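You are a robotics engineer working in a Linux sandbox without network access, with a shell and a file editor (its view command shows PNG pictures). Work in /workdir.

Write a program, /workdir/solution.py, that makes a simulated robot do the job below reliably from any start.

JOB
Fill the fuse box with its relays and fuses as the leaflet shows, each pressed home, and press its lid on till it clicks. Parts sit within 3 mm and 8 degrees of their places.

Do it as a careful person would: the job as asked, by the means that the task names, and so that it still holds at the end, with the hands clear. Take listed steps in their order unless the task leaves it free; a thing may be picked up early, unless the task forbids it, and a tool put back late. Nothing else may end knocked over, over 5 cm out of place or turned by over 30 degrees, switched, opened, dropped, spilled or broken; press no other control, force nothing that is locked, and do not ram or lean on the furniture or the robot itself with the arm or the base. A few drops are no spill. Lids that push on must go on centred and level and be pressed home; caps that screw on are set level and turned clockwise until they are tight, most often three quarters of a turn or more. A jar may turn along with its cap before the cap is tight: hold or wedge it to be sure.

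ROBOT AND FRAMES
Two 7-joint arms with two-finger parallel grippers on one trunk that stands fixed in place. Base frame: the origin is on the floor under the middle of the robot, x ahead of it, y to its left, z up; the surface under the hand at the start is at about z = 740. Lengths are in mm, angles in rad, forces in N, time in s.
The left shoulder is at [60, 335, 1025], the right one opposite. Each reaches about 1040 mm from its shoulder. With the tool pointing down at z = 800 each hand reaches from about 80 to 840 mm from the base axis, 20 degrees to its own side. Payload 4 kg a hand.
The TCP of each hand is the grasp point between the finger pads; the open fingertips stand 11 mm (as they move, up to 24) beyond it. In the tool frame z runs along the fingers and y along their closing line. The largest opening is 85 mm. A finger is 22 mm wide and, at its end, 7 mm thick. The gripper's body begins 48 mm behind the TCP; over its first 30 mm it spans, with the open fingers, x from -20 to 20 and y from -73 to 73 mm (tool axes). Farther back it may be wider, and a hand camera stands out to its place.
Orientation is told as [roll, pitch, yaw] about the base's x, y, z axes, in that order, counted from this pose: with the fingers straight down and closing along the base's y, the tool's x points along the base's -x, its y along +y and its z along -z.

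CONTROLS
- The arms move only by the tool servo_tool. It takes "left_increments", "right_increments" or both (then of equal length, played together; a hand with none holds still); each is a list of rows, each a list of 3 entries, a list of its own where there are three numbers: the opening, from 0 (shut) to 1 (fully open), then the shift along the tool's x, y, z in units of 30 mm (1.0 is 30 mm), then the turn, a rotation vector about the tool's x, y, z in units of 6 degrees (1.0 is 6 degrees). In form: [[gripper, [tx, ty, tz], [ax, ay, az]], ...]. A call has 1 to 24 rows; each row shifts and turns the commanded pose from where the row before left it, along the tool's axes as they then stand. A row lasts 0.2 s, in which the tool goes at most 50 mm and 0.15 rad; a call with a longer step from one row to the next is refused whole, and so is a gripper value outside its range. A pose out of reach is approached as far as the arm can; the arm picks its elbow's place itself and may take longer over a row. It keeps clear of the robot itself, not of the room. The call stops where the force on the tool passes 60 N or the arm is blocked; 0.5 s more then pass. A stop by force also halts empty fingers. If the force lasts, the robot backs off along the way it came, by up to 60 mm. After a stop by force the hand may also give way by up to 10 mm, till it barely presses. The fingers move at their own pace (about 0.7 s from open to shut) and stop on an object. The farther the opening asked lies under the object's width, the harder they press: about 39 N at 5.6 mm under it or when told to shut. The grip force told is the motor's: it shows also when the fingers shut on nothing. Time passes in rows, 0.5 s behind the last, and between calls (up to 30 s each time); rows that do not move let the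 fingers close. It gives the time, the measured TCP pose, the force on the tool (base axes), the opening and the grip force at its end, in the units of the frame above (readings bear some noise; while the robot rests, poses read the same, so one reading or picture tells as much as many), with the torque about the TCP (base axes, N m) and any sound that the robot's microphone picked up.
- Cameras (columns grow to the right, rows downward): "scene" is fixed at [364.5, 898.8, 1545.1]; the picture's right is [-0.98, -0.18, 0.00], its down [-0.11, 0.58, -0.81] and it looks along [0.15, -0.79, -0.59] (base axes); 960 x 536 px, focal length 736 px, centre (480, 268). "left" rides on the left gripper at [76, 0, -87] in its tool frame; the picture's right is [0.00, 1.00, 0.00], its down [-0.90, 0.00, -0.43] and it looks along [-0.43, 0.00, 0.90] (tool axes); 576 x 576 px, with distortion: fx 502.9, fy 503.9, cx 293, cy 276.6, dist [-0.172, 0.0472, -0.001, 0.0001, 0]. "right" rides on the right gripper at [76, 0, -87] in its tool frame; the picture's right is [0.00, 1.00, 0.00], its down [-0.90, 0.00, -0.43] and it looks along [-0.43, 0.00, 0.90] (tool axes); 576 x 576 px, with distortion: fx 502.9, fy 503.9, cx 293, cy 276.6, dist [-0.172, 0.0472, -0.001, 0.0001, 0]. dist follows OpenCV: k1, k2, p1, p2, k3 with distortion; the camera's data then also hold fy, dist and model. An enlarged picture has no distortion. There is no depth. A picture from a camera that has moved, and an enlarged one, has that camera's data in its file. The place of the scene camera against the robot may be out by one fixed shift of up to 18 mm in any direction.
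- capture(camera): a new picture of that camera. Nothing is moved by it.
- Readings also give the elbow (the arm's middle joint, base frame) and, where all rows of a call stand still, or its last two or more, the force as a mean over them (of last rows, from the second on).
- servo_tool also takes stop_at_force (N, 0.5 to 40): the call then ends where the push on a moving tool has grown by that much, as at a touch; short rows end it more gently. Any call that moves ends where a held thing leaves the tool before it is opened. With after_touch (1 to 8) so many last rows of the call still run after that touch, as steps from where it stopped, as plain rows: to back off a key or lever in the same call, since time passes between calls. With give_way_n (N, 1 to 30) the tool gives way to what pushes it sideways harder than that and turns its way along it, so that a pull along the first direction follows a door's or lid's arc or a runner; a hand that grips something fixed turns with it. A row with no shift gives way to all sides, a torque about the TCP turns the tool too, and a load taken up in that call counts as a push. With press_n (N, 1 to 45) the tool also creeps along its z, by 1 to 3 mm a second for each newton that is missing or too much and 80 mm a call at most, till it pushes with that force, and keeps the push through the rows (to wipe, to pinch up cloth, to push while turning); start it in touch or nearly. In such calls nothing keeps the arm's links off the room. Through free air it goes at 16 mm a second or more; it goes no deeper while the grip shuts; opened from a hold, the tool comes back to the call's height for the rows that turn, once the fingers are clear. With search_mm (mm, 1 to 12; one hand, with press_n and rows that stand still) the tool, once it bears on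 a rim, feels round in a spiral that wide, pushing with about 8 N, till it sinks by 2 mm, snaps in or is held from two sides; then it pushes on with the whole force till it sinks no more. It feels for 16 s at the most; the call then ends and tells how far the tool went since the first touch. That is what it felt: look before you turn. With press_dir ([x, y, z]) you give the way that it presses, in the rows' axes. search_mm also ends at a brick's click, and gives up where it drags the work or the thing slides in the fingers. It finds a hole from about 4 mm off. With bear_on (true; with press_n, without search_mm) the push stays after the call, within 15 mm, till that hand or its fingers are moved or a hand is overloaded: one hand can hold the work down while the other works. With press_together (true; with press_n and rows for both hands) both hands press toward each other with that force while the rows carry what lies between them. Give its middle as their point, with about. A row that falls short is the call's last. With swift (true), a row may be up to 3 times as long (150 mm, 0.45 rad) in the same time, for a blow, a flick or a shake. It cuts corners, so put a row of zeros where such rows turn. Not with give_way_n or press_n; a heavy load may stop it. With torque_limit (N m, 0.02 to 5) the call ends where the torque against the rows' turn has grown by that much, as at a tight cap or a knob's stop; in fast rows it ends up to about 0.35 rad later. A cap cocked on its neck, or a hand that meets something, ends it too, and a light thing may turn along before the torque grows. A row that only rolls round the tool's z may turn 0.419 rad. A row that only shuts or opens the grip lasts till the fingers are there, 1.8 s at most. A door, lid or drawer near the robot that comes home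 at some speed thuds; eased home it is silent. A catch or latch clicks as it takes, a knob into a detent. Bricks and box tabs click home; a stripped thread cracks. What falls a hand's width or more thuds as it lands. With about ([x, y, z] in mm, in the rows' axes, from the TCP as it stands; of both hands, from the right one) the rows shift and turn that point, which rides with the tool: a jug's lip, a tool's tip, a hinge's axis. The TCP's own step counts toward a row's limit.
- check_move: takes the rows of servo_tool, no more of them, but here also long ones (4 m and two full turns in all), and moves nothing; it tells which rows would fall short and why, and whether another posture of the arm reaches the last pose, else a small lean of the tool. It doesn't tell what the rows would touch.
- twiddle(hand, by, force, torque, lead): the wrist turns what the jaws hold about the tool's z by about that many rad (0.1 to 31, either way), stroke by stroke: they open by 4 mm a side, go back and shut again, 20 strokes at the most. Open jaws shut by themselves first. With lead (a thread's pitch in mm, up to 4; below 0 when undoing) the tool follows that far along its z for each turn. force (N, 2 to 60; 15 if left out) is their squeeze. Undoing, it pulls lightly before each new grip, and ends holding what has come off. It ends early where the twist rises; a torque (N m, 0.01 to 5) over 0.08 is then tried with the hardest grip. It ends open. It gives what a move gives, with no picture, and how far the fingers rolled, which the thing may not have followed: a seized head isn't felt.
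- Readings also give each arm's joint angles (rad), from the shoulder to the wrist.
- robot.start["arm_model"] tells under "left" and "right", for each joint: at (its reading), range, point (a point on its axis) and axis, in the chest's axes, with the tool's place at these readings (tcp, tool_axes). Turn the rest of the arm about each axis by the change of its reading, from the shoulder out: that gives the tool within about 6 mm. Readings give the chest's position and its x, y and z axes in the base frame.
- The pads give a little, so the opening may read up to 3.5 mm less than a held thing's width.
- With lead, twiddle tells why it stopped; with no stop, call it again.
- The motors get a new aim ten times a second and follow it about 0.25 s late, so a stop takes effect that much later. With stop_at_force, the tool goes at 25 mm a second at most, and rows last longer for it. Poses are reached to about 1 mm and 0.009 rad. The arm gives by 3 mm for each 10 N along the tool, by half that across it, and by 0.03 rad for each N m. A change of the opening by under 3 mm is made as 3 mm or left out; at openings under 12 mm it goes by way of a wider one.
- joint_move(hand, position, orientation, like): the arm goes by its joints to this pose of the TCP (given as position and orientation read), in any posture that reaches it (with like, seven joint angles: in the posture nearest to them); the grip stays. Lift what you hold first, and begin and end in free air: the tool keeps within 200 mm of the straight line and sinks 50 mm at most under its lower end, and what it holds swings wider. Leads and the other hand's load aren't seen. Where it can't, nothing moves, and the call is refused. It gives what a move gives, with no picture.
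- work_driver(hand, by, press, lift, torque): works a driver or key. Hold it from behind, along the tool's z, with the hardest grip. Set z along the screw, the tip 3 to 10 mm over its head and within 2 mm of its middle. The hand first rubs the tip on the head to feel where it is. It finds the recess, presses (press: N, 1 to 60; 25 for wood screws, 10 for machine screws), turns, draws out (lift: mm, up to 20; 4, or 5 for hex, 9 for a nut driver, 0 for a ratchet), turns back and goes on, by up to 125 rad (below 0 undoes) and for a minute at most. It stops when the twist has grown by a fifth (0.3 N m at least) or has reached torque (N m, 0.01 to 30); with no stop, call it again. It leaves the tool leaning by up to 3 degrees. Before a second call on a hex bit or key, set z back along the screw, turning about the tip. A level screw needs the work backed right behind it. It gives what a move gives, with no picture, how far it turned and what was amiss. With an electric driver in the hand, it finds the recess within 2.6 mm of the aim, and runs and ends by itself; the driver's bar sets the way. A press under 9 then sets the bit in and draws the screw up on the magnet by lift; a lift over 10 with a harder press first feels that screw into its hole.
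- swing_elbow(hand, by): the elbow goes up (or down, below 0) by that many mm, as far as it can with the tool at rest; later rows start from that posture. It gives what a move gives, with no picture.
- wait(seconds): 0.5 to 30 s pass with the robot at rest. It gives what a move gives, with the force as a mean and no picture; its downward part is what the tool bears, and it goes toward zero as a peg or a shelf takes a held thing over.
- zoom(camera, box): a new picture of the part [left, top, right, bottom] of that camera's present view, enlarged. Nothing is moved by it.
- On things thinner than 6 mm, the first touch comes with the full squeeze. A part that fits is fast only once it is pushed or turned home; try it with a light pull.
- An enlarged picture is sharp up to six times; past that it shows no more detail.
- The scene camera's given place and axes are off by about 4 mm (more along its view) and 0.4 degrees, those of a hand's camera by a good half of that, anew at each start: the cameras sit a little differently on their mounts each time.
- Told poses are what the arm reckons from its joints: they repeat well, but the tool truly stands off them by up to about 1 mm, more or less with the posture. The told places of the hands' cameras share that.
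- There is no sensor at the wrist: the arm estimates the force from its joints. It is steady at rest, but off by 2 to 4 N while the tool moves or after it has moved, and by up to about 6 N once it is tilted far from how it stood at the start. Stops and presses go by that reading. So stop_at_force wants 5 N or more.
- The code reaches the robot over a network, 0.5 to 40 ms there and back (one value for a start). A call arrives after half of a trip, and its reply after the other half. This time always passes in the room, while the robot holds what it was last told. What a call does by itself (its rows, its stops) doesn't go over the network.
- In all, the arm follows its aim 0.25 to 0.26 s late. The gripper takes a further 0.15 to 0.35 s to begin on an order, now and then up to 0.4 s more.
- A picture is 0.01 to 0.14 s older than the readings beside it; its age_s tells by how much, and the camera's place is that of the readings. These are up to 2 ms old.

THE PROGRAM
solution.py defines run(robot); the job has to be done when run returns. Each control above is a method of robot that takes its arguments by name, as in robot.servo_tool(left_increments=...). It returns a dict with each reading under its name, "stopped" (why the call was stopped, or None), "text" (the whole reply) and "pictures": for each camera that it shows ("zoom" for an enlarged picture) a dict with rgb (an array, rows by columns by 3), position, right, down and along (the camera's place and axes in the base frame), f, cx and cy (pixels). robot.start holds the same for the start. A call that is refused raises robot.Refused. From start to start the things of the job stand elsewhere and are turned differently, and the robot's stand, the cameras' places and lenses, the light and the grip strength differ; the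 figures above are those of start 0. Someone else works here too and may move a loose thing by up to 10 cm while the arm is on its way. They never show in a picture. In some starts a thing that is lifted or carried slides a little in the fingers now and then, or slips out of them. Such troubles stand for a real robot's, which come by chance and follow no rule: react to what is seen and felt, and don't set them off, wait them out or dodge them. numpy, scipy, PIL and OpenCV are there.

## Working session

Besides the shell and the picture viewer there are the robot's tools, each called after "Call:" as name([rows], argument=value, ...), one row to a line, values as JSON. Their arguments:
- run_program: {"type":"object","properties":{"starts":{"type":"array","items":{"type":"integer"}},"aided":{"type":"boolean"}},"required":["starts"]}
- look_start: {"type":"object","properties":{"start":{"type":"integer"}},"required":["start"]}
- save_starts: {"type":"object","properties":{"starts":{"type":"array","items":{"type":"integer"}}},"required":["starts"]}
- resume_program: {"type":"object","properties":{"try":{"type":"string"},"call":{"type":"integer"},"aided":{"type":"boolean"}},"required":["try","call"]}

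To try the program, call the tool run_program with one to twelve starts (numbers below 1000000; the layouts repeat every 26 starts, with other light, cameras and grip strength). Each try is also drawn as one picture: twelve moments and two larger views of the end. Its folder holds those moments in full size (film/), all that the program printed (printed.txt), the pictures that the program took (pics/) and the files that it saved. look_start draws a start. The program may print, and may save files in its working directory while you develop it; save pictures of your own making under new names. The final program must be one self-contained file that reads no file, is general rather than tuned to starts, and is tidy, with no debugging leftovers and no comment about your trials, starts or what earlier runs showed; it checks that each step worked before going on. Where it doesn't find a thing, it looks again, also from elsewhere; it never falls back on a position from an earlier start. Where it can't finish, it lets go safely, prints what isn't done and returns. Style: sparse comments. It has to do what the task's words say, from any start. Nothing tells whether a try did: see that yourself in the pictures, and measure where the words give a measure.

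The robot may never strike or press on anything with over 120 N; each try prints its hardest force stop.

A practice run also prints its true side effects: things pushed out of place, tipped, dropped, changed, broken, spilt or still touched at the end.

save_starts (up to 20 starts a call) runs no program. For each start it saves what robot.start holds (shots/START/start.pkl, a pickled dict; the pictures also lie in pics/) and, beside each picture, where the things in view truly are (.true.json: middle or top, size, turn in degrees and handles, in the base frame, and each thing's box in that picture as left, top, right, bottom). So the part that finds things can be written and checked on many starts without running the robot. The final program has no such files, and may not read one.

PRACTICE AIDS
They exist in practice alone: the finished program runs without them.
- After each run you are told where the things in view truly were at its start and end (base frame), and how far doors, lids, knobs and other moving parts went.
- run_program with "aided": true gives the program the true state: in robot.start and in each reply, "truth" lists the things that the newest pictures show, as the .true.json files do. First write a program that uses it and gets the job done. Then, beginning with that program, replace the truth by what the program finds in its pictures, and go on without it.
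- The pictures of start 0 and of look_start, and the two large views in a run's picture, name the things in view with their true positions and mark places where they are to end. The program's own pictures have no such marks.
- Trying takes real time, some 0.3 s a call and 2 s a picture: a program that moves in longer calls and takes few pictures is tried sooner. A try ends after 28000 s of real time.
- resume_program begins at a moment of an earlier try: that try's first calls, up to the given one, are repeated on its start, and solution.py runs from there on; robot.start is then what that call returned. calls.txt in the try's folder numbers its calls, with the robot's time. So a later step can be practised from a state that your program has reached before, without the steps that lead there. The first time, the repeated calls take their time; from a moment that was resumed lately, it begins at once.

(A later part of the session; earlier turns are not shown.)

```bash
cd /workdir; wc -l src/*.py dev/*.py; cat src/a_geometry.py src/b_arm.py
```

```text
   144 src/a_geometry.py
   160 src/b_arm.py
   111 src/c_view.py
   130 src/d_box.py
   307 src/e_parts.py
   248 src/f_scene.py
   228 src/g_plan.py
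   514 src/h_job.py
    57 dev/ba0.py
    76 dev/base0.py
    59 dev/base1.py
     8 dev/c1.py
    48 dev/cal.py
    36 dev/dbg.py
    20 dev/e1.py
    11 dev/e10.py
    16 dev/e2.py
    21 dev/e3.py
    27 dev/e4.py
    31 dev/e5.py
    21 dev/e6.py
    14 dev/e7.py
    33 dev/e8.py
    44 dev/e9.py
    18 dev/j1.py
    25 dev/lib.py
    28 dev/main.py
    35 dev/p1.py
    32 dev/q1.py
    16 dev/q2.py
     8 dev/q3.py
    36 dev/s1.py
    10 dev/sheet.py
    14 dev/snap.py
    38 dev/stub.py
     6 dev/truth.py
  2630 total
"""Fills the fuse box with its relays and fuses and presses its lid on."""
import copy
import itertools
from dataclasses import dataclass, field
from functools import cache, cached_property, partial

import cv2
import numpy as np
from scipy import ndimage
from scipy.spatial.transform import Rotation

X, Y, Z = np.eye(3)


# ---------------------------------------------------------------- geometry

def unit(v):
    v = np.asarray(v, float)
    return v / np.maximum(np.linalg.norm(v, axis=-1, keepdims=True), 1e-12)


def turn(vector):
    return Rotation.from_rotvec(vector).as_matrix()


def spin(axis, degrees):
    return turn(np.multiply.outer(np.radians(degrees), axis))


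def turn_of(R):
    return Rotation.from_matrix(R).as_rotvec()


def angle(a, b):
    return np.degrees(np.arccos(np.clip(np.sum(unit(a) * unit(b), -1), -1, 1)))


def swing(a, b):
    """The least rotation that takes direction a to direction b."""
    return turn(unit(np.cross(a, b)) * np.radians(angle(a, b))[..., None])


def frame(z, x):
    z = unit(z)
    y = unit(np.cross(z, x))
    return np.stack([np.cross(y, z), y, z], -1)


@dataclass(eq=False)
class Pose:
    """One pose, or many along the first axis."""
    p: np.ndarray
    R: np.ndarray = field(default_factory=lambda: np.eye(3))

    def __post_init__(self):
        many = np.broadcast_shapes(np.shape(self.p)[:-1], np.shape(self.R)[:-2])
        self.p, self.R = np.zeros((*many, 3)) + self.p, np.zeros((*many, 3, 3)) + self.R

    def __call__(self, points):
        return np.asarray(points, float) @ self.R.T + self.p

    def __matmul__(self, other):
        return Pose(np.einsum("...ij,...j", self.R, other.p) + self.p, self.R @ other.R)

    def __add__(self, shift):
        return Pose(self.p + shift, self.R)

    def __getitem__(self, which):
        return Pose(self.p[which], self.R[which])

    def inverse(self):
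        return Pose(-np.einsum("...ji,...j", self.R, self.p), np.swapaxes(self.R, -1, -2))

    def back(self, distance):
        return self + self.R[..., 2] * -distance

    def nudged(self, step):
        return Pose(self.p + step[:3], turn(step[3:]) @ self.R)

    def turned(self, R, centre):
        return Pose(centre, R) @ (self + -centre)


def stack(poses):
    return Pose([pose.p for pose in poses], [pose.R for pose in poses])


def degrees_between(R, other):
    return np.degrees(np.arccos(np.clip((np.sum(R * other, (-1, -2)) - 1) / 2, -1, 1)))


DOWN = np.diag([-1.0, 1.0, -1.0])
CORNERS = np.array(list(itertools.product((-1.0, 1.0), repeat=3)))


@dataclass
class Block:
    pose: Pose
    half: np.ndarray

    def corners(self):
        return self.pose(CORNERS * self.half)

    def at(self, pose):
        return Block(pose @ self.pose, self.half)

    def grown(self, margin):
        return Block(self.pose, self.half + margin)

    def distance(self, points):
        over = np.abs((points - self.pose.p) @ self.pose.R) - self.half
        return np.linalg.norm(np.maximum(over, 0), axis=-1) + np.minimum(over.max(-1), 0)

    def hit(self, origin, rays):
        """How far along each ray the block begins; infinite where the ray misses it."""
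        start, enter, leave = (origin - self.pose.p) @ self.pose.R, -np.inf, np.inf
        for k in range(3):
            slope = rays @ self.pose.R[:, k] + 1e-12
            a, b = (-self.half[k] - start[k]) / slope, (self.half[k] - start[k]) / slope
            enter, leave = np.maximum(enter, np.minimum(a, b)), np.minimum(leave, np.maximum(a, b))
        return np.where((enter < leave) & (leave > 0), enter, np.inf)


def block(x, y, z):
    limits = np.array([x, y, z], float)
    return Block(Pose(limits.mean(1)), np.abs(limits[:, 1] - limits[:, 0]) / 2)


def hidden(origin, points, blocks, slack=0.5):
    far = np.linalg.norm(points - origin, axis=-1)
    rays = (points - origin) / far[..., None]
    return np.any([b.hit(origin, rays) < far - slack for b in blocks] + [far < 0], 0)


def gap(first, second, poses):
    """At least how far apart two sets of upright blocks are, with the second set at each of these poses."""
    own = np.swapaxes(poses.R, 1, 2)
    axes = np.concatenate([0 * own + np.eye(3), own, np.cross(np.eye(3)[:, None], own[:, None]).reshape(-1, 9, 3)], 1)
    axes = unit(axes + 1e-7)
    (middle, radius), (other, reach) = (
        [(along @ np.array([b.pose.p for b in blocks]).T + shift).astype(np.float32),
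         (np.abs(along) @ np.array([b.half for b in blocks]).T).astype(np.float32)]
        for blocks, along, shift in ((first, axes, 0), (second, axes @ poses.R, axes @ poses.p[..., None])))
    return (np.abs(middle[..., None] - other[:, :, None]) - radius[..., None] - reach[:, :, None]).max(1).min((1, 2))


# ---------------------------------------------------------------- arms

UPPER_ARM, FOREARM, HAND = 420.8, 314.3, 309.4
CAMERA = Pose([76, 0, -87], frame([-0.43, 0, 0.903], Y))


class Trouble(Exception):
    """A step did not work."""


class Stuck(Trouble):
    """The fingers cannot get at a part."""


def tip_reach(opening):
    return np.sqrt(57.15 ** 2 - (opening / 2 - 5.5) ** 2) - 33.15


def fingers(opening):
    """Pad, backing, knuckle and link of each finger, in the tool frame."""
    tip, gap = tip_reach(opening), opening / 2
    shapes = [(11, gap, gap + 7.5, tip - 37.5, tip), (7.5, gap + 7.5, gap + 14.5, tip - 40, tip - 6),
              (15, gap, gap + 34, tip - 60, tip - 41), (18, max(gap - 14, 0), 73, -80, tip - 50)]
    return [block((-x, x), (side * y0, side * y1), (z0, z1)) for x, y0, y1, z0, z1 in shapes for side in (-1, 1)]


HAND_BODY = [block((-20, 20), (-43, 43), (-100, -48)), block((-46, 46), (-46, 46), (-310, -100)),
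             block((20, 100), (-21, 21), (-118, -82)), block((-56, -20), (-22, 22), (-122, -82)),
             block((35, 83), (-48, 48), (-172, -134))]


class Arm:
    def __init__(self, rig, name):
        self.rig, self.name = rig, name
        self.side = 1 if name == "left" else -1
        self.shoulder = np.array([60.0, 335.0 * self.side, 1025.0])
        self.aim = self.pose
        self.opening = 85.0
        self.mount_error, self.cast = np.zeros(6), np.ones(3, np.float32)

    def read(self, what):
        return self.rig.state[f"{self.name}_{what}"]

    @property
    def pose(self):
        return Pose(self.read("position"), Rotation.from_euler("xyz", self.read("orientation")).as_matrix() @ DOWN)

    @property
    def width(self):
        return self.read("width")

    def hand(self):
        return fingers(self.width) + HAND_BODY

    def posture(self, p, R):
        """Shoulder to wrist distance, wrist bend and wrist roll at these poses."""
        z = R[..., 2]
        line = p - HAND * z - self.shoulder
        span, along = np.linalg.norm(line, axis=-1), unit(line)
        foot = np.minimum((UPPER_ARM ** 2 - FOREARM ** 2 + span ** 2) / (2 * span), UPPER_ARM - 1)
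        out = unit(np.cross(np.cross(along, [0, 0.6 * self.side, 1]), along))
        forearm = line - along * foot[..., None] - out * np.sqrt(UPPER_ARM ** 2 - foot ** 2)[..., None]
        hinge = unit(np.cross(forearm, z))
        roll = np.arctan2(-np.sum(hinge * R[..., 0], -1), -np.sum(hinge * R[..., 1], -1))
        return span, angle(forearm, z), roll

    def strain(self, p, R):
        """0 for an easy pose, 1 and more for one out of reach."""
        span, bend, roll = self.posture(p, R)
        return np.clip(np.max([(span - 690) / 36, (330 - span) / 60, (bend - 98) / 14, (30 - bend) / 18,
                               (np.abs(roll) - 2.5) / 0.45], 0), 0, None)

    def within_reach(self, pose):
        wrist = pose.back(HAND).p - self.shoulder
        return pose + unit(wrist * [1, 1, 0]) * min(712 - np.linalg.norm(wrist), 0)

    def crooked(self):
        """Whether the arm has wandered into another posture than its usual one."""
        pose, joints = self.pose, self.read("joint angles")
        return joints[5] < 0 or abs(self.side * joints[6] - self.posture(pose.p, pose.R)[2]) > 1

    def route(self, goals, step=45):
        """Poses from here through the goals, rolling the way round that the wrist allows."""
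        poses, wrist = [self.pose], self.side * self.read("joint angles")[6]
        for goal in goals:
            start = poses[-1]
            lean = turn_of(swing(start.R[:, 2], goal.R[:, 2]))
            roll = turn_of((turn(lean) @ start.R).T @ goal.R)[2]

            def between(count):
                t = np.arange(1, count + 1) / count
                return Pose(start.p + np.outer(t, goal.p - start.p), turn(np.outer(t, lean)) @ start.R @ turn(np.outer(t * roll, Z)))

            wrist = np.unwrap(np.r_[wrist, self.posture(between(30).p, between(30).R)[2]])[-1]
            if abs(wrist) > np.pi + 0.1:
                roll, wrist = roll - 2 * np.pi * np.sign(wrist), wrist - 2 * np.pi * np.sign(wrist)
            count = int(max(np.linalg.norm(goal.p - start.p) / step, np.hypot(np.linalg.norm(lean), roll) / 0.14)) + 1
            poses += list(between(count))
        return poses[1:]

    def play(self, poses, **options):
        """Runs the hand through poses from where it was last aimed; tells whether it got to the end."""
        steps = [a.inverse() @ b for a, b in zip([self.aim] + poses, poses)]
        rows = [[float(self.opening / 85), (s.p / 30).tolist(), (turn_of(s.R) / np.radians(6)).tolist()] for s in steps]
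        self.aim = poses[-1]
        for first in range(0, len(rows), 24):
            state = self.rig.call("servo_tool", **{f"{self.name}_increments": rows[first:first + 24]}, **options)
            if state["stopped"] or any("out of reach" in key for key in state):
                self.aim = self.pose
                return False
        return True

    def move(self, *goals, step=45, **options):
        self.aim = self.pose
        return self.play(self.route(goals, step) + [goals[-1]] * (1 + (step > 20)), **options)

    def push(self, way, distance, force):
        """Pushes till the force is reached, then takes the push off again."""
        if self.move(self.pose + way * distance, step=2, stop_at_force=force):
            self.play([self.pose])

    def swing_to(self, pose):
        """Goes by the joints, into the usual posture."""
        _, bend, roll = self.posture(pose.p, pose.R)
        try:
            self.rig.call("joint_move", hand=self.name, position=pose.p.tolist(),
                          orientation=Rotation.from_matrix(pose.R @ DOWN).as_euler("xyz").tolist(),
                          like=[-0.3, 0.65, -1.0, 1.45, 0.5, float(np.radians(bend)), float(self.side * roll)])
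        except self.rig.robot.Refused as refusal:
            DEBUG("   refused", refusal)

    def grip(self, opening):
        self.opening = opening
        self.play([self.aim])

    def look(self, point=None, radius=None):
        """A picture from this hand's camera, enlarged about a point if one is given."""
        box = [0, 0, 576, 576]
        if point is not None:
            v = (self.pose @ CAMERA).inverse()(point)
            xy = v[:2] / v[2]
            half = np.clip(503 * radius / v[2], 48, 288)
            centre = np.clip([293, 277] + 503 * xy * (1 - 0.16 * xy @ xy), half, 576 - half)
            box = [*(centre - half), *(centre + half)]
        reply = self.rig.robot.zoom(camera=self.name, box=[float(b) for b in box])
        return View(reply["pictures"]["zoom"], self)


class Rig:
    def __init__(self, robot):
        self.robot, self.state = robot, robot.start
        self.left, self.right = Arm(self, "left"), Arm(self, "right")
        self.heard = False

    def call(self, control, **arguments):
        self.state = getattr(self.robot, control)(**arguments)
        self.heard |= any(sound in str(self.state.get("heard")) for sound in ("snap", "click"))
        return self.state
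```

```bash
cd /workdir; cat src/c_view.py src/d_box.py
```

```text
# ---------------------------------------------------------------- pictures

def sample(image, pixels):
    flat = np.asarray(pixels, np.float32).reshape(-1, 2)
    padded = np.resize(flat, (len(flat) // 1024 + 1, 1024, 2))
    values = cv2.remap(image, padded, None, cv2.INTER_LINEAR, borderMode=cv2.BORDER_REPLICATE)
    return values.reshape(-1, *image.shape[2:])[:len(flat)].reshape(*np.shape(pixels)[:-1], *image.shape[2:])


class View:
    def __init__(self, picture, arm):
        self.arm, self.rgb = arm, picture["rgb"]
        self.f, self.centre = picture["f"], np.array([picture["cx"], picture["cy"]]) - 0.5
        self.size = self.rgb.shape[0]
        self.tool = arm.pose
        self.fingers = [b.at(self.tool) for b in fingers(arm.width)]
        self.place()

    def place(self):
        self.camera = self.tool @ CAMERA @ Pose(self.arm.mount_error[:3], turn(self.arm.mount_error[3:]))

    @cached_property
    def tones(self):
        return np.sqrt(cv2.GaussianBlur(self.rgb.astype(np.float32), (0, 0), 0.8) + 10)

    @cached_property
    def open(self):
        """The part of the picture that the hand's own fingers leave free."""
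        mask = np.zeros((self.size, self.size), np.uint8)
        mask[3:-3, 3:-3] = 1
        return mask * (1 - self.cover([b.grown(1) for b in self.fingers]))

    def cover(self, blocks):
        mask = np.zeros((self.size, self.size), np.uint8)
        for b in blocks:
            pixels = np.clip(self.project(b.corners()), -3e4, 3e4)
            cv2.fillConvexPoly(mask, cv2.convexHull(np.round(pixels * 8).astype(np.int32)), 1, shift=3)
        return mask

    def project(self, points):
        v = (points - self.camera.p) @ self.camera.R
        return self.centre + self.f * v[..., :2] / np.maximum(v[..., 2:], 1e-3)

    def rays(self, pixels):
        xy = (np.asarray(pixels, float) - self.centre) / self.f
        return unit(np.concatenate([xy, np.ones_like(xy[..., :1])], -1) @ self.camera.R.T)

    def window(self, shape):
        """The rectangle of the picture that a block may cover, and the rays through it."""
        corners = shape.corners()
        pixels = self.project(corners)
        if ((corners - self.camera.p) @ self.camera.R[:, 2]).min() < 1:
            pixels = np.array([[0, 0], [self.size, self.size]])
        (left, top), (right, bottom) = (np.clip(ends, 0, self.size).astype(int) for ends in (pixels.min(0), pixels.max(0) + 2))
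        return np.s_[top:bottom, left:right], self.rays(np.mgrid[left:right, top:bottom].T)

    def on_level(self, pixels, height):
        rays = self.rays(pixels)
        return self.camera.p + rays * (height - self.camera.p[2]) / np.minimum(rays[..., 2:], -1e-3)

    def scale(self, point):
        """Pixels to the millimetre at a point."""
        return self.f / np.maximum((point - self.camera.p) @ self.camera.R[:, 2], 1)

    def shows(self, points, screens=()):
        return (sample(self.open, self.project(points)) > 0) & ~hidden(self.camera.p, points, screens)

    def edges(self, points, along, reach, bright=None):
        """Seeks edges within reach (mm) of points: gives each one's pixel, way across and contrast."""
        pixels = self.project(points)
        way = unit(self.project(points + 0.1 * along) - pixels)
        across = way[:, ::-1] * [-1, 1]
        span = max(2.0, reach * self.scale(points.mean(0)))
        steps = np.linspace(-span - 1, span + 1, 2 * int(min(span * 1.5, 24)) + 5)
        line = pixels[:, None] + across[:, None] * steps[:, None]
        profile = np.mean([sample(self.tones, line + k * way[:, None]) for k in (-1.5, 0, 1.5)], 0)
        slope = profile[:, 2:] - profile[:, :-2]
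        if bright is None:
            slope = np.linalg.norm(slope, axis=-1)
        else:
            sense = np.sign(np.sum((self.project(points + 0.1 * bright) - pixels) * across, -1))
            slope = np.maximum(slope.max(-1) * (sense[:, None] > 0), -slope.min(-1) * (sense[:, None] < 0)).clip(0)
        steps, rows = steps[1:-1], np.arange(len(points))
        peaks = slope[:, 1:-1] * (slope[:, 1:-1] >= np.maximum(slope[:, :-2], slope[:, 2:]))
        best = 1 + np.argmax(np.sqrt(peaks) * np.exp(-0.5 * (steps[1:-1] / span) ** 2), 1)
        a, b, c = (slope[rows, best + k] for k in (-1, 0, 1))
        offset = steps[best] + (steps[1] - steps[0]) * np.clip(0.5 * (a - c) / np.minimum(a - 2 * b + c, -1e-6), -1, 1)
        return pixels + across * offset[:, None], way, peaks[rows, best - 1]

    def planes(self, pixels, way):
        return unit(np.cross(self.rays(pixels), self.rays(pixels + way)))


def view_pose(target, azimuth, incline, distance, roll=0.0):
    """The tool pose whose camera faces the target, which shows above the fingers."""
    ray = spin(Z, azimuth) @ spin(Y, -incline) @ -Z
    R = frame(ray, spin(Z, azimuth) @ Y) @ spin(Z, roll) @ spin(X, -7)
    return Pose(target - distance * ray, R) @ CAMERA.inverse()


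def solve(jacobian, misses, weights, prior_misses, prior_spread):
    """One weighted least-squares step with a Gaussian prior."""
    stiffness = np.diag(1 / np.square(prior_spread)) if np.ndim(prior_spread) == 1 else np.linalg.inv(prior_spread)
    weighted = jacobian.T * weights
    return -np.linalg.solve(weighted @ jacobian + stiffness, weighted @ misses + stiffness @ prior_misses)


def gap_between(pose, other):
    return np.r_[pose.p - other.p, turn_of(pose.R @ other.R.T)]


# ---------------------------------------------------------------- the kit

# Kit frame: the middle of the fuse box's top, x to the rear. Rectangles are given by middle and size.
BOX_TOP, HOLDER_LEVEL, BOARD_LEVEL, TABLE_LEVEL = 784.0, -19.0, -36.0, -44.0
MARKS = ([(-60.5, y, 3.5, 14) for y in range(-75, 76, 25)] + [(-13, y, 1.8, 12) for y in (-76, 76)]
         + [(27.5, y, 1.8, 22) for y in (-66, -22, 22, 66)])
POCKETS = ([(64.3, y, 24, 20) for y in (168, 218, 268, 318)] + [(6.25, y, 10, 30) for y in (248, 286, 324)]
           + [(6.25, y, 20, 10.5) for y in (166, 206)])
SMALL_POCKETS = [(-51.7, y, 20, 6) for y in range(160, 329, 28)]
BOARD = block((-104, 115), (-352.5, 352.5), (TABLE_LEVEL, BOARD_LEVEL))
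BOARD_LABEL = block((-101.5, -89.5), (241, 346), (BOARD_LEVEL - 1, BOARD_LEVEL + 0.1))
HOLDER = block((-74, 88.5), (145, 345), (BOARD_LEVEL, HOLDER_LEVEL))
FUSE_BOX = [block((-65, 65), (-95, 95), (-10, 0)), block((-69, 69), (-99, 99), (BOARD_LEVEL, -10))]
FITTINGS = ([block((53 * i, 76 * i), (84 * j, 107 * j), (BOARD_LEVEL, -28)) for i in (-1, 1) for j in (-1, 1)]
            + [block((69, 82), (-38, -24), (-27, -13))])


def outline(rectangles, level=0.0, pitch=1.5, bright=1):
    """Points on the edges of flat rectangles, with the way along each edge and the way to its bright side."""
    rows = []
    for x, y, dx, dy in rectangles:
        for inward, along, depth, length in ((X, Y, dx, dy), (Y, X, dy, dx)):
            count = int((length - 1.5) / pitch) + 1
            for side, s in itertools.product((-1, 1), (np.arange(count) - (count - 1) / 2) * pitch):
                rows.append([[x, y, level] + along * s - side * inward * depth / 2, along, side * bright * inward])
    return np.array(rows).transpose(1, 0, 2)


MARK_EDGES = outline(MARKS)
HOLDER_EDGES = np.hstack([outline(POCKETS, HOLDER_LEVEL, 4, -1),
                          outline([(*HOLDER.pose.p[:2], *2 * HOLDER.half[:2])], HOLDER_LEVEL, 6)])


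def flatten(view, pose, x, y):
    """The picture laid out on the xy plane of a pose, and where it is in sight."""
    points = pose(np.stack(np.meshgrid(x, y, 0, indexing="ij"), -1)[:, :, 0])
    pixels = view.project(points)
    return sample(view.rgb, pixels).astype(np.float32), sample(view.open, pixels) > 0


def mark_pattern(x, y):
    pattern = np.zeros((len(x), len(y)), np.float32)
    for mx, my, dx, dy in MARKS:
        pattern += np.outer(np.clip(dx / 2 + 0.5 - np.abs(x - mx), 0, 1), np.clip(dy / 2 + 0.5 - np.abs(y - my), 0, 1))
    return cv2.GaussianBlur(pattern, (0, 0), 1)


def match_box(view, guess, reach, turns=(0,), depths=(0,)):
    """Slides the pattern of marks over the picture: gives the likeness and the pose."""
    pattern = mark_pattern(np.arange(-64, 65), np.arange(-92, 93))
    found = []
    for degrees, depth in itertools.product(turns, depths):
        pose = Pose(guess.p + depth * unit(guess.p - view.camera.p), guess.R @ spin(Z, degrees))
        image, seen = flatten(view, pose, np.arange(-64 - reach, 65 + reach), np.arange(-92 - reach, 93 + reach))
        light = image.max(-1)
        light = np.where(seen, light, np.percentile(light, 25)).astype(np.float32)
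        light = cv2.morphologyEx(light, cv2.MORPH_OPEN, np.ones((1, 9)))
        _, likeness, _, (j, i) = cv2.minMaxLoc(cv2.matchTemplate(light, pattern, cv2.TM_CCOEFF_NORMED))
        found.append((likeness, pose @ Pose([i - reach, j - reach, 0])))
    return max(found, key=lambda f: f[0])


def sight(view, pose, edges, reach, screens=()):
    """The points of these edges that show clearly, and the planes (camera frame) in which they are seen."""
    points, along, bright = edges[:, view.shows(pose(edges[0]), screens)]
    if len(points) < 12:
        return np.zeros((0, 3)), np.zeros((0, 3))
    pixels, way, contrast = view.edges(pose(points), along @ pose.R.T, reach, bright @ pose.R.T)
    clear = contrast > 0.4 * np.median(contrast) + 0.2
    return points[clear], view.planes(pixels[clear], way[clear]) @ view.camera.R


def fit_edges(views, edges, guess, spread, reaches, screens=()):
    """The pose near the guess that puts the edges where the pictures show them, and the share that agrees."""
    pose = guess
    for reach in reaches:
        sightings = [sight(view, pose, edges, reach, screens) for view in views]
        points = np.vstack([s[0] for s in sightings])
        planes = np.vstack([s[1] @ view.camera.R.T for s, view in zip(sightings, views)])
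        eyes = np.repeat([view.camera.p for view in views], [len(s[0]) for s in sightings], 0)
        for _ in range(3):
            world = pose(points)
            misses = np.sum(planes * (world - eyes), -1)
            weights = 4 / (1 + (misses / (0.3 * reach)) ** 2)
            pose = pose.nudged(solve(np.c_[planes, np.cross(world - pose.p, planes)], misses, weights,
                                     gap_between(pose, guess), spread))
    return pose, np.sum(np.abs(misses) < 0.5 * reach) / edges.shape[1]


def calibrate(views, kit):
    """Finds the kit and how each camera sits on its mount from pictures of the marks and the holder."""
    edges = np.hstack([MARK_EDGES, HOLDER_EDGES])
    seen = {}
    for view in views:
        if view.shows(kit(MARK_EDGES[0])).mean() > 0.5 and angle(view.camera.p - kit.p, Z) < 52:
            guess = match_box(view, kit, 14, (-0.7, 0, 0.7), range(-8, 9, 2))[1]
            pose, share = fit_edges([view], MARK_EDGES, guess, np.r_[3, 3, 3, [0.02] * 3], (1.6, 1.2, 0.8))
            if share > 0.4:
                seen[view] = sight(view, pose, MARK_EDGES, 0.6)
    arms = sorted({view.arm for view in views}, key=lambda arm: arm.name)
    if any(sum(view.arm is arm for view in seen) < 2 for arm in arms):
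        raise Trouble("the marks on the fuse box are not clear enough")
    level = Pose(kit.p, frame(Z, kit.R[:, 0]))
    spread = np.r_[50, 50, 0.25, 2e-4, 2e-4, 1, [1.4, 1.4, 3.5, 0.003, 0.003, 0.003] * len(arms)]
    for reach in (9, 9, 3, 2, 1.5, 1, 1):
        rows, misses, weights = [], [], []
        for view in views:
            points, planes = seen.get(view, (np.zeros((0, 3)),) * 2)
            if reach < 9:
                more = sight(view, kit, edges if reach < 2 else HOLDER_EDGES, reach, [b.at(kit) for b in FUSE_BOX])
                points, planes = more if reach < 2 else (np.vstack([points, more[0]]), np.vstack([planes, more[1]]))
            world, planes, first = kit(points), planes @ view.camera.R.T, 6 + 6 * arms.index(view.arm)
            row = np.zeros((len(points), len(spread)))
            row[:, :6] = np.c_[planes, np.cross(world - kit.p, planes)]
            row[:, first:first + 6] = -np.c_[planes @ view.camera.R, np.cross(world - view.camera.p, planes) @ view.camera.R]
            rows.append(row)
            misses.append(np.sum(planes * (world - view.camera.p), -1))
            weights.append(60 / (100 + len(points)) / (1 + (misses[-1] / (0.6 * reach)) ** 2))
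        mounts = [arm.mount_error for arm in arms]
        step = solve(np.vstack(rows), np.concatenate(misses), np.concatenate(weights),
                     np.concatenate([gap_between(kit, level)] + mounts), spread)
        kit = kit.nudged(step[:6])
        for k, arm in enumerate(arms):
            arm.mount_error = arm.mount_error + step[6 + 6 * k:12 + 6 * k]
        for view in views:
            view.place()
    DEBUG("calibration", kit.p, turn_of(kit.R) * 1e3, [(a.name[0], a.mount_error * [1, 1, 1, 1e3, 1e3, 1e3]) for a in arms], np.array([np.median(abs(m)) for m in misses if len(m)]))
    return kit
```

```bash
cd /workdir; cat src/e_parts.py
```

```text
# ---------------------------------------------------------------- the parts

@dataclass(eq=False)
class Kind:
    """A part's frame lies in the middle of its body and is turned like the kit's once it is seated."""
    name: str
    half: np.ndarray
    pin_length: float = 0.0
    pins: tuple = ()
    sunk: float = 0.0
    mark: tuple = ()
    trim: str = "metal"

    @cached_property
    def blocks(self):
        ends = np.array([np.array([x, y, 0]) + side * way * width / 2 for x, y, way, width in self.pins for side in (-1, 1)])
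        body = Block(Pose([0, 0, 0]), self.half)
        if not self.pins:
            return [body, LID_HANDLE]
        low, high = ends.min(0) - 0.4, ends.max(0) + 0.4
        return [body, block((low[0], high[0]), (low[1], high[1]), (-self.half[2] - self.pin_length, -self.half[2]))]

    @cached_property
    def skin(self):
        """Points all over the body and the pins."""
        grid = np.stack(np.meshgrid(*[np.linspace(-1, 1, int(20 * h / self.radius) + 3) for h in self.half]), -1).reshape(-1, 3)
        pins = [np.array([x, y, -self.half[2] - t * self.pin_length]) + way * s * width
                for x, y, way, width in self.pins for t in (0.3, 0.6, 1) for s in (-0.45, 0, 0.45)]
        return np.vstack([grid[np.abs(grid).max(1) == 1] * self.half] + pins)

    @cached_property
    def likenesses(self):
        """The turns that leave the body looking much the same."""
        turns = Rotation.create_group("O").as_matrix().round()
        return turns[np.abs(np.abs(turns) @ self.half - self.half).max(1) < 1.6]

    @property
    def radius(self):
        return np.linalg.norm(self.half)


CUBE = Kind("cube relay", np.array([14, 14, 12.5]), 11, ((8, 0, Y, 6.3), (0, 8.4, X, 6.3), (0, -8.4, X, 6.3), (-8, 0, X, 6.3)),
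            mark=(-11.2, 0, 2.7, 23))
SLIM = Kind("slim relay", np.array([11.5, 7.5, 12.5]), 11,
            ((7.15, 4.15, X, 4.8), (7.15, -4.15, X, 4.8), (1.2, 0, Y, 6.3), (-6.5, 0, X, 6.3)), mark=(-8.7, 0, 2.7, 10.4))
LARGE = Kind("large fuse", np.array([4.5, 14.5, 10.8]), 12.7, ((0, 8.1, Y, 8), (0, -8.1, Y, 8)), sunk=4.6)
SMALL = Kind("small fuse", np.array([9.55, 2.55, 6.15]), 6.5, ((4.7, 0, X, 5.2), (-4.7, 0, X, 5.2)), sunk=2.9)
LID = Kind("lid", np.array([68.5, 98.5, 20.5]), sunk=10, mark=(-37.5, 0, 20, 70.5), trim="yellow")
LID_HANDLE = block((-8, 8), (-28, 28), (20.5, 34.5))

# The leaflet's steps: kind, colour and place on the fuse box.
STEPS = [[(CUBE, colour, 43.2, y) for colour, y in zip(("black", "dark green", "black", "grey"), (66, 22, -22, -66))],
         [(SLIM, "blue", 0.2, 76), (SLIM, "brown", 0.2, -76)],
         [(LARGE, "orange", 0.2, 40), (LARGE, "red", 0.2, 0), (LARGE, "green", 0.2, -40)],
         [(SMALL, colour, -38.8, y) for colour, y in
          zip(("red", "blue", "yellow", "white", "red", "purple", "blue"), range(75, -76, -25))]]


@dataclass(eq=False)
class Part:
    kind: Kind
    colour: str
    place: tuple = (0, 0)
    pose: Pose = None
    match: float = 0.0
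    lead: float = 0.0
    lost: bool = False
    seated: bool = False

    def blocks(self, pose=None):
        return [b.at(pose or self.pose) for b in self.kind.blocks]

    def __str__(self):
        return f"{self.colour} {self.kind.name}"


# ---------------------------------------------------------------- colours

# Colour (the table's green is 1), the usual spread of its shading, the share in deep shade and the share in glare.
PAINTS = {"black": ((0.34, 0.34, 0.35), 0.25, 0.4, 0.05), "grey": ((0.95, 0.97, 1.0), 0.13, 0.5, 0.05),
          "dark green": ((0.31, 0.71, 0.47), 0.15, 0.5, 0.2), "green": ((0.31, 1.04, 0.5), 0.15, 0.4, 0.3),
          "blue": ((0.35, 0.67, 1.22), 0.15, 0.4, 0.3), "brown": ((0.77, 0.52, 0.37), 0.15, 0.4, 0.2),
          "orange": ((1.45, 0.8, 0.22), 0.15, 0.4, 0.3), "red": ((1.3, 0.33, 0.3), 0.15, 0.4, 0.3),
          "yellow": ((1.44, 1.23, 0.24), 0.15, 0.4, 0.3), "purple": ((0.9, 0.5, 1.15), 0.15, 0.4, 0.3),
          "white": ((1.46, 1.44, 1.39), 0.13, 0.3, 0.2), "metal": ((1.42, 1.39, 1.35), 0.3, 0.5, 0.1),
          "table": ((0.83, 1.0, 0.895), 0.13, 0.2, 0.0), "board": ((0.36, 0.58, 0.86), 0.18, 0.3, 0.03),
          "holder": ((1.33, 1.33, 1.33), 0.14, 0.1, 0.0), "plain": ((1.1, 1.1, 1.11), 0.3, 0.6, 0.0),
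          "shade": ((0.55, 0.57, 0.6), 0.3, 0.4, 0.0)}
PAINT_NAMES = list(PAINTS) + ["any"]
GRID = (140, 140, 36)


def colour_cells(rgb):
    r, g, b = np.moveaxis(rgb, -1, 0)
    index = [(r - g + 1.2) / 0.02, ((r + g) / 2 - b + 1.2) / 0.02, (r + g + b) / 0.18]
    return np.ravel_multi_index([i.astype(np.int32) for i in index], GRID, mode="clip")


@cache
def palette():
    """For each paint, how likely each colour cell is."""
    rng, count, rows = np.random.default_rng(0), 200_000, []
    for colour, spread, shaded, glaring in PAINTS.values():
        shade = np.where(rng.random(count) < shaded, rng.uniform(0.3, 1, count), np.abs(rng.normal(1, spread, count)))
        glare = rng.exponential(0.025, count) * glaring + (rng.random(count) < glaring) * rng.exponential(0.7, count) ** 2
        lit = (np.outer(shade, colour) * rng.normal(1, 0.017 if spread < 0.3 else 0.03, (count, 3))) ** 2.2 + glare[:, None]
        seen = np.minimum(lit ** (1 / 2.2), rng.uniform(1.4, 2.1, (count, 1))) + rng.normal(0, 0.012, (count, 3))
        counts = np.bincount(colour_cells(seen), minlength=np.prod(GRID)).reshape(GRID).astype(np.float32)
        rows.append((0.95 * ndimage.gaussian_filter(counts, 0.7) + 0.05 * ndimage.gaussian_filter(counts, 2.5)).ravel() / count)
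    return np.array(rows + [np.mean(rows, 0)])


class Reading:
    """A picture set against the known scenery: what each pixel should show, and how likely its colour is there."""

    def __init__(self, view, scenery):
        self.view = view
        names = np.full((view.size, view.size), PAINT_NAMES.index("any"))
        self.depth = np.full(names.shape, 5000, np.float32)
        for shape, paint in scenery:
            window, rays = view.window(shape)
            depth = shape.hit(view.camera.p, rays)
            nearer = depth < self.depth[window]
            names[window][nearer], self.depth[window][nearer] = PAINT_NAMES.index(paint), depth[nearer]
        self.names = names
        rgb = cv2.GaussianBlur(view.rgb.astype(np.float32), (0, 0), 0.7)
        rgb /= 1 + (view.arm.cast - 1) * np.clip((255 - rgb.min(-1, keepdims=True)) / 50, 0, 1)
        plain = {paint: rgb[::4, ::4][((names == PAINT_NAMES.index(paint)) & (view.open > 0))[::4, ::4]].sum(-1)
                 / sum(PAINTS[paint][0]) for paint in ("table", "board", "holder")}
        levels = np.concatenate(list(plain.values()))
        self.rgb = rgb / (np.percentile(levels, 60) if len(levels) > 1500 else 1.1 * np.mean(rgb))
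        self.cells = colour_cells(self.rgb)
        slack = int(np.clip(1.1 * view.f / np.median(self.depth), 1, 12))
        self.usual = np.max([palette()[np.roll(names, shift, (0, 1)), self.cells]
                             for shift in ((0, 0), (slack, slack), (slack, -slack), (-slack, slack), (-slack, -slack))], 0)

    def favour(self, paint, against=None, window=np.s_[:, :]):
        """From -1 to 1: how much better the paint explains each pixel than the scenery does."""
        cells = self.cells[window]
        usual = self.usual[window] if against is None else palette()[PAINT_NAMES.index(against), cells]
        own = palette()[PAINT_NAMES.index(paint), cells] + 2e-7
        usual = np.minimum(usual, 1.5e-3) if paint in ("white", "grey") else usual
        odds = own / (usual + 0.3 * palette()[-1, cells] + 2e-7)
        return np.tanh(np.log(odds) / 2.5) * self.view.open[window]


# ---------------------------------------------------------------- finding a part's pose

@cache
def body_samples(kind):
    """Points on the three faces and nine edges that show from the side of +x, +y and +z."""
    nodes, shares = np.polynomial.legendre.leggauss(4)
    faces, edges = [], []
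    for i, j, k in ((0, 1, 2), (1, 2, 0), (2, 0, 1)):
        u, v, w = np.eye(3)[[i, j, k]]
        faces += [[*kind.half * (u + a * v + b * w), i, p * q * kind.half[j] * kind.half[k]]
                  for (a, p), (b, q) in itertools.product(zip(nodes, shares), repeat=2)]
        edges += [[*(kind.half - 0.2) * (t * u + a * v + b * w), i, kind.half[i] / 3 * (0.6 if a == b else 1)]
                  for a, b in ((1, 1), (1, -1), (-1, 1)) for t in np.linspace(-0.8, 0.8, 6)]
    return np.array(faces, np.float32), np.array(edges, np.float32)


@cache
def trim_samples(kind):
    """Points on the faces and edges of the pins and of the mark on the head."""
    faces, edges, length = [], [], kind.pin_length
    for x, y, way, width in kind.pins:
        root, axis = np.array([x, y, -kind.half[2]]), int(way[1])
        for t in (0.2, 0.5, 0.75):
            faces += [[*root + way * s * width - Z * t * length, 1 - axis, width * length / 6] for s in (-0.25, 0.25)]
            edges += [[*root + way * s * width - Z * t * length, 2, length / 4] for s in (-0.5, 0.5)]
        edges.append([*root - Z * length, axis, width / 2])
    if kind.mark:
        x, _, depth, width = kind.mark
        for y in np.linspace(-0.4, 0.4, 5) * width:
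            faces.append([x, y, kind.half[2] + 0.05, 2, 0.6 * depth * width])
            edges += [[x + s * depth, y, kind.half[2] + 0.05, 1, width / 5] for s in (-0.5, 0.5)]
    return np.array(faces, np.float32), np.array(edges, np.float32)


def edge_field(rgb, blur):
    """Thin edges, each given as twice the angle that it runs at."""
    tones = cv2.GaussianBlur(np.sqrt(rgb + 0.1), (0, 0), 0.9) * 300
    dx, dy = (cv2.Sobel(tones, cv2.CV_32F, *order) for order in ((1, 0), (0, 1)))
    strength = np.sqrt(np.sum(dx ** 2 + dy ** 2, -1))
    grain = np.median(strength) + 4
    thin = cv2.Canny(dx.astype(np.int16), dy.astype(np.int16), grain, 1.5 * grain, L2gradient=True) > 0
    field = np.dstack([np.sum(dy ** 2 - dx ** 2, -1), -2 * np.sum(dx * dy, -1)])
    field *= (thin / (strength ** 2 + (4 * grain) ** 2))[..., None]
    return cv2.GaussianBlur(field, (0, 0), blur) * 2.5 * blur


class Evidence:
    """Patches of several pictures about one place, to judge poses of a part by."""

    def __init__(self, readings, part, place, sharpness, others=()):
        self.kind = kind = part.kind
        reach = kind.radius * 1.25 + kind.pin_length + 6
        size = int(2 * reach * sharpness)
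        layers, self.matrices, self.eyes = [], [], []
        for reading in readings:
            view = reading.view
            zoom = sharpness / view.scale(place)
            warp = np.c_[zoom * np.eye(2), size / 2 - zoom * view.project(place)]
            window = view.window(Block(Pose(place, view.camera.R), np.array([reach + 2, reach + 2, 0])))[0]
            if view.open[window].size == 0 or not view.shows(place + CORNERS * kind.half.min()).any():
                continue
            local = warp + np.c_[np.zeros((2, 2)), zoom * np.array([window[1].start, window[0].start])]

            def cut(image, how=cv2.INTER_LINEAR, border=cv2.BORDER_CONSTANT):
                image = cv2.GaussianBlur(image, (0, 0), 0.4 / zoom) if zoom < 0.7 and how != cv2.INTER_NEAREST else image
                return cv2.warpAffine(image, local, (size, size), flags=how, borderMode=border)

            depth, taken = reading.depth.copy(), np.zeros(reading.depth.shape, bool)
            for shape in others:
                area, rays = view.window(shape)
                hit = shape.hit(view.camera.p, rays)
                taken[area] |= np.isfinite(hit)
                depth[area] = np.minimum(depth[area], hit)
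            maps = [reading.favour(part.colour, None, window), reading.favour(kind.trim, None, window),
                    reading.favour(kind.trim, part.colour, window)]
            maps = cut(np.dstack([np.where(taken[window], np.minimum(m, 0), m) for m in maps]))
            free = cut(view.open[window].astype(np.float32), cv2.INTER_NEAREST)
            edges = edge_field(cut(reading.rgb[window], cv2.INTER_CUBIC, cv2.BORDER_REPLICATE).clip(0), 1.7) * free[..., None]
            maps = cv2.GaussianBlur(maps, (0, 0), 1.5)
            layer = np.dstack([maps, cut(depth[window], cv2.INTER_NEAREST) * free, edges])
            layers.append(np.pad(layer[1:-1, 1:-1], ((1, 1), (1, 1), (0, 0))))
            lens = np.r_[warp, [[0, 0, 1]]] @ np.array([[view.f, 0, view.centre[0]], [0, view.f, view.centre[1]], [0, 0, 1]])
            self.matrices.append(lens @ view.camera.R.T)
            self.eyes.append(view.camera.p)
        self.size, self.sharpness, self.count = size, sharpness, len(layers)
        self.usual = 40 * np.prod(kind.half) ** (2 / 3) * self.count
        if layers:
            atlas = np.vstack(layers).astype(np.float32)
            self.fills, self.lines = np.ascontiguousarray(atlas[..., :4]), np.ascontiguousarray(atlas[..., [4, 5, 3]])
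            self.matrices, self.eyes = np.array(self.matrices), np.array(self.eyes)

    def look_up(self, atlas, axes, origin, eye, points):
        x, y, z = np.moveaxis((axes.reshape(-1, 3) @ points.T).reshape(*origin.shape, -1) + origin[..., None], 2, 0)
        rows = np.clip(y / z, 0, self.size - 1) + np.arange(self.count, dtype=np.float32)[:, None] * self.size
        values = cv2.remap(atlas, (x / z).reshape(len(x), -1), rows.reshape(len(x), -1), cv2.INTER_LINEAR).reshape(*x.shape, -1)
        far = np.linalg.norm(eye, axis=-1, keepdims=True)
        return values, values[..., -1] > far - (eye / far) @ points.T - 1.5

    def match(self, pose):
        got, most = self.tally(pose.p[None], pose.R[None], True)
        return float(got[0] / max(most[0], 0.1 * self.usual))

    def score(self, p, R, trim, penalty, bar=0.0):
        return self.tally(p, R, trim, bar)[0] / self.usual - penalty(p, R)

    def tally(self, p, R, trim, bar=0.0):
        """Per pose: the evidence for it and the evidence that a perfect match would give."""
        half = self.kind.half.astype(np.float32)
        eye = np.einsum("nvi,nij->nvj", self.eyes - p[:, None], R).astype(np.float32)
        axes = (self.matrices @ R[:, None]).astype(np.float32)
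        origin = np.einsum("vij,nvj->nvi", self.matrices, p[:, None] - self.eyes).astype(np.float32)
        du, dv = np.moveaxis((axes[:, :, :2] - (origin[..., :2] / origin[..., 2:])[..., None] * axes[:, :, 2:]), 2, 0)
        square = du ** 2 + dv ** 2 + 1e-6
        cos, sin, stretch = (du ** 2 - dv ** 2) / square, 2 * du * dv / square, np.sqrt(square) / origin[..., 2:] / self.sharpness
        facing = np.abs(eye) / np.linalg.norm(eye, axis=-1, keepdims=True)
        per_length = 0.4 * np.sqrt(np.prod(half) ** (2 / 3) * 4)
        got, most = 0, 0
        sets = [(body_samples(self.kind), axes * np.sign(eye)[:, :, None], np.abs(eye))]
        for k, ((faces, edges), mirrored, sight_from) in enumerate(sets + ([(trim_samples(self.kind), axes, eye)] if trim else [])):
            values, clear = self.look_up(self.fills, mirrored, origin, sight_from, faces[:, :3])
            area, fill = facing[..., faces[:, 3].astype(int)] * faces[:, 4], values[..., k]
            if k:
                before, behind = self.body_along(eye, faces[:, :3])
                area, fill = area * ~before, np.where(behind, values[..., 2], fill) - 0.25
            got += np.sum(area * np.where(clear, fill, np.maximum(fill, 0)), (1, 2))
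            most += np.sum(area * np.where(clear, 1, np.maximum(fill, 0)), (1, 2))
            values, clear = self.look_up(self.lines, mirrored, origin, sight_from, edges[:, :3])
            axis = edges[:, 3].astype(int)
            length = per_length * stretch[..., axis] * edges[:, 4] * clear
            if k:
                length *= 0.5 * ~self.body_along(eye, edges[:, :3])[0]
            got += np.sum(length * (values[..., 0] * cos[..., axis] + values[..., 1] * sin[..., axis] - 0.15), (1, 2))
            most += np.sum(length * 0.6, (1, 2))
            got -= 0 if k else bar * most
        return got, most

    def body_along(self, eye, points):
        """Whether the body lies before and whether it lies behind each point, as seen from the eye."""
        inverse = 1 / (eye[:, :, None] + 1e-6)
        a, b = (-self.kind.half - points) * inverse, (self.kind.half - points) * inverse
        enter, leave = np.minimum(a, b).max(-1), np.maximum(a, b).min(-1)
        return (enter < leave) & (enter > 0), (enter < leave) & (enter <= 0)


def evolve(score, p, R, schedule, rng):
    """Moves each of the best poses toward the best of its random neighbours, round after round."""
    shares = unit(np.log(8.5 / np.arange(1, 9))) ** 2
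    for keep, shift, twist in schedule:
        if keep < len(p):
            best = np.argsort(-score(p, R))[:keep]
            p, R = p[best], R[best]
        steps = rng.normal(size=(len(p), 16, 6)) * np.repeat([shift, twist], 3)
        steps = np.concatenate([steps, -steps, 0 * steps[:, :1]], 1)
        marks = score((p[:, None] + steps[..., :3]).reshape(-1, 3),
                      turn(steps[..., 3:].reshape(-1, 3)) @ np.repeat(R, 33, 0)).reshape(len(p), -1)
        step = shares @ np.take_along_axis(steps, np.argsort(-marks, 1)[:, :8, None], 1)
        p, R = p + step[:, :3], turn(step[:, 3:]) @ R
    order = np.argsort(-score(p, R))
    return p[order], R[order]
```

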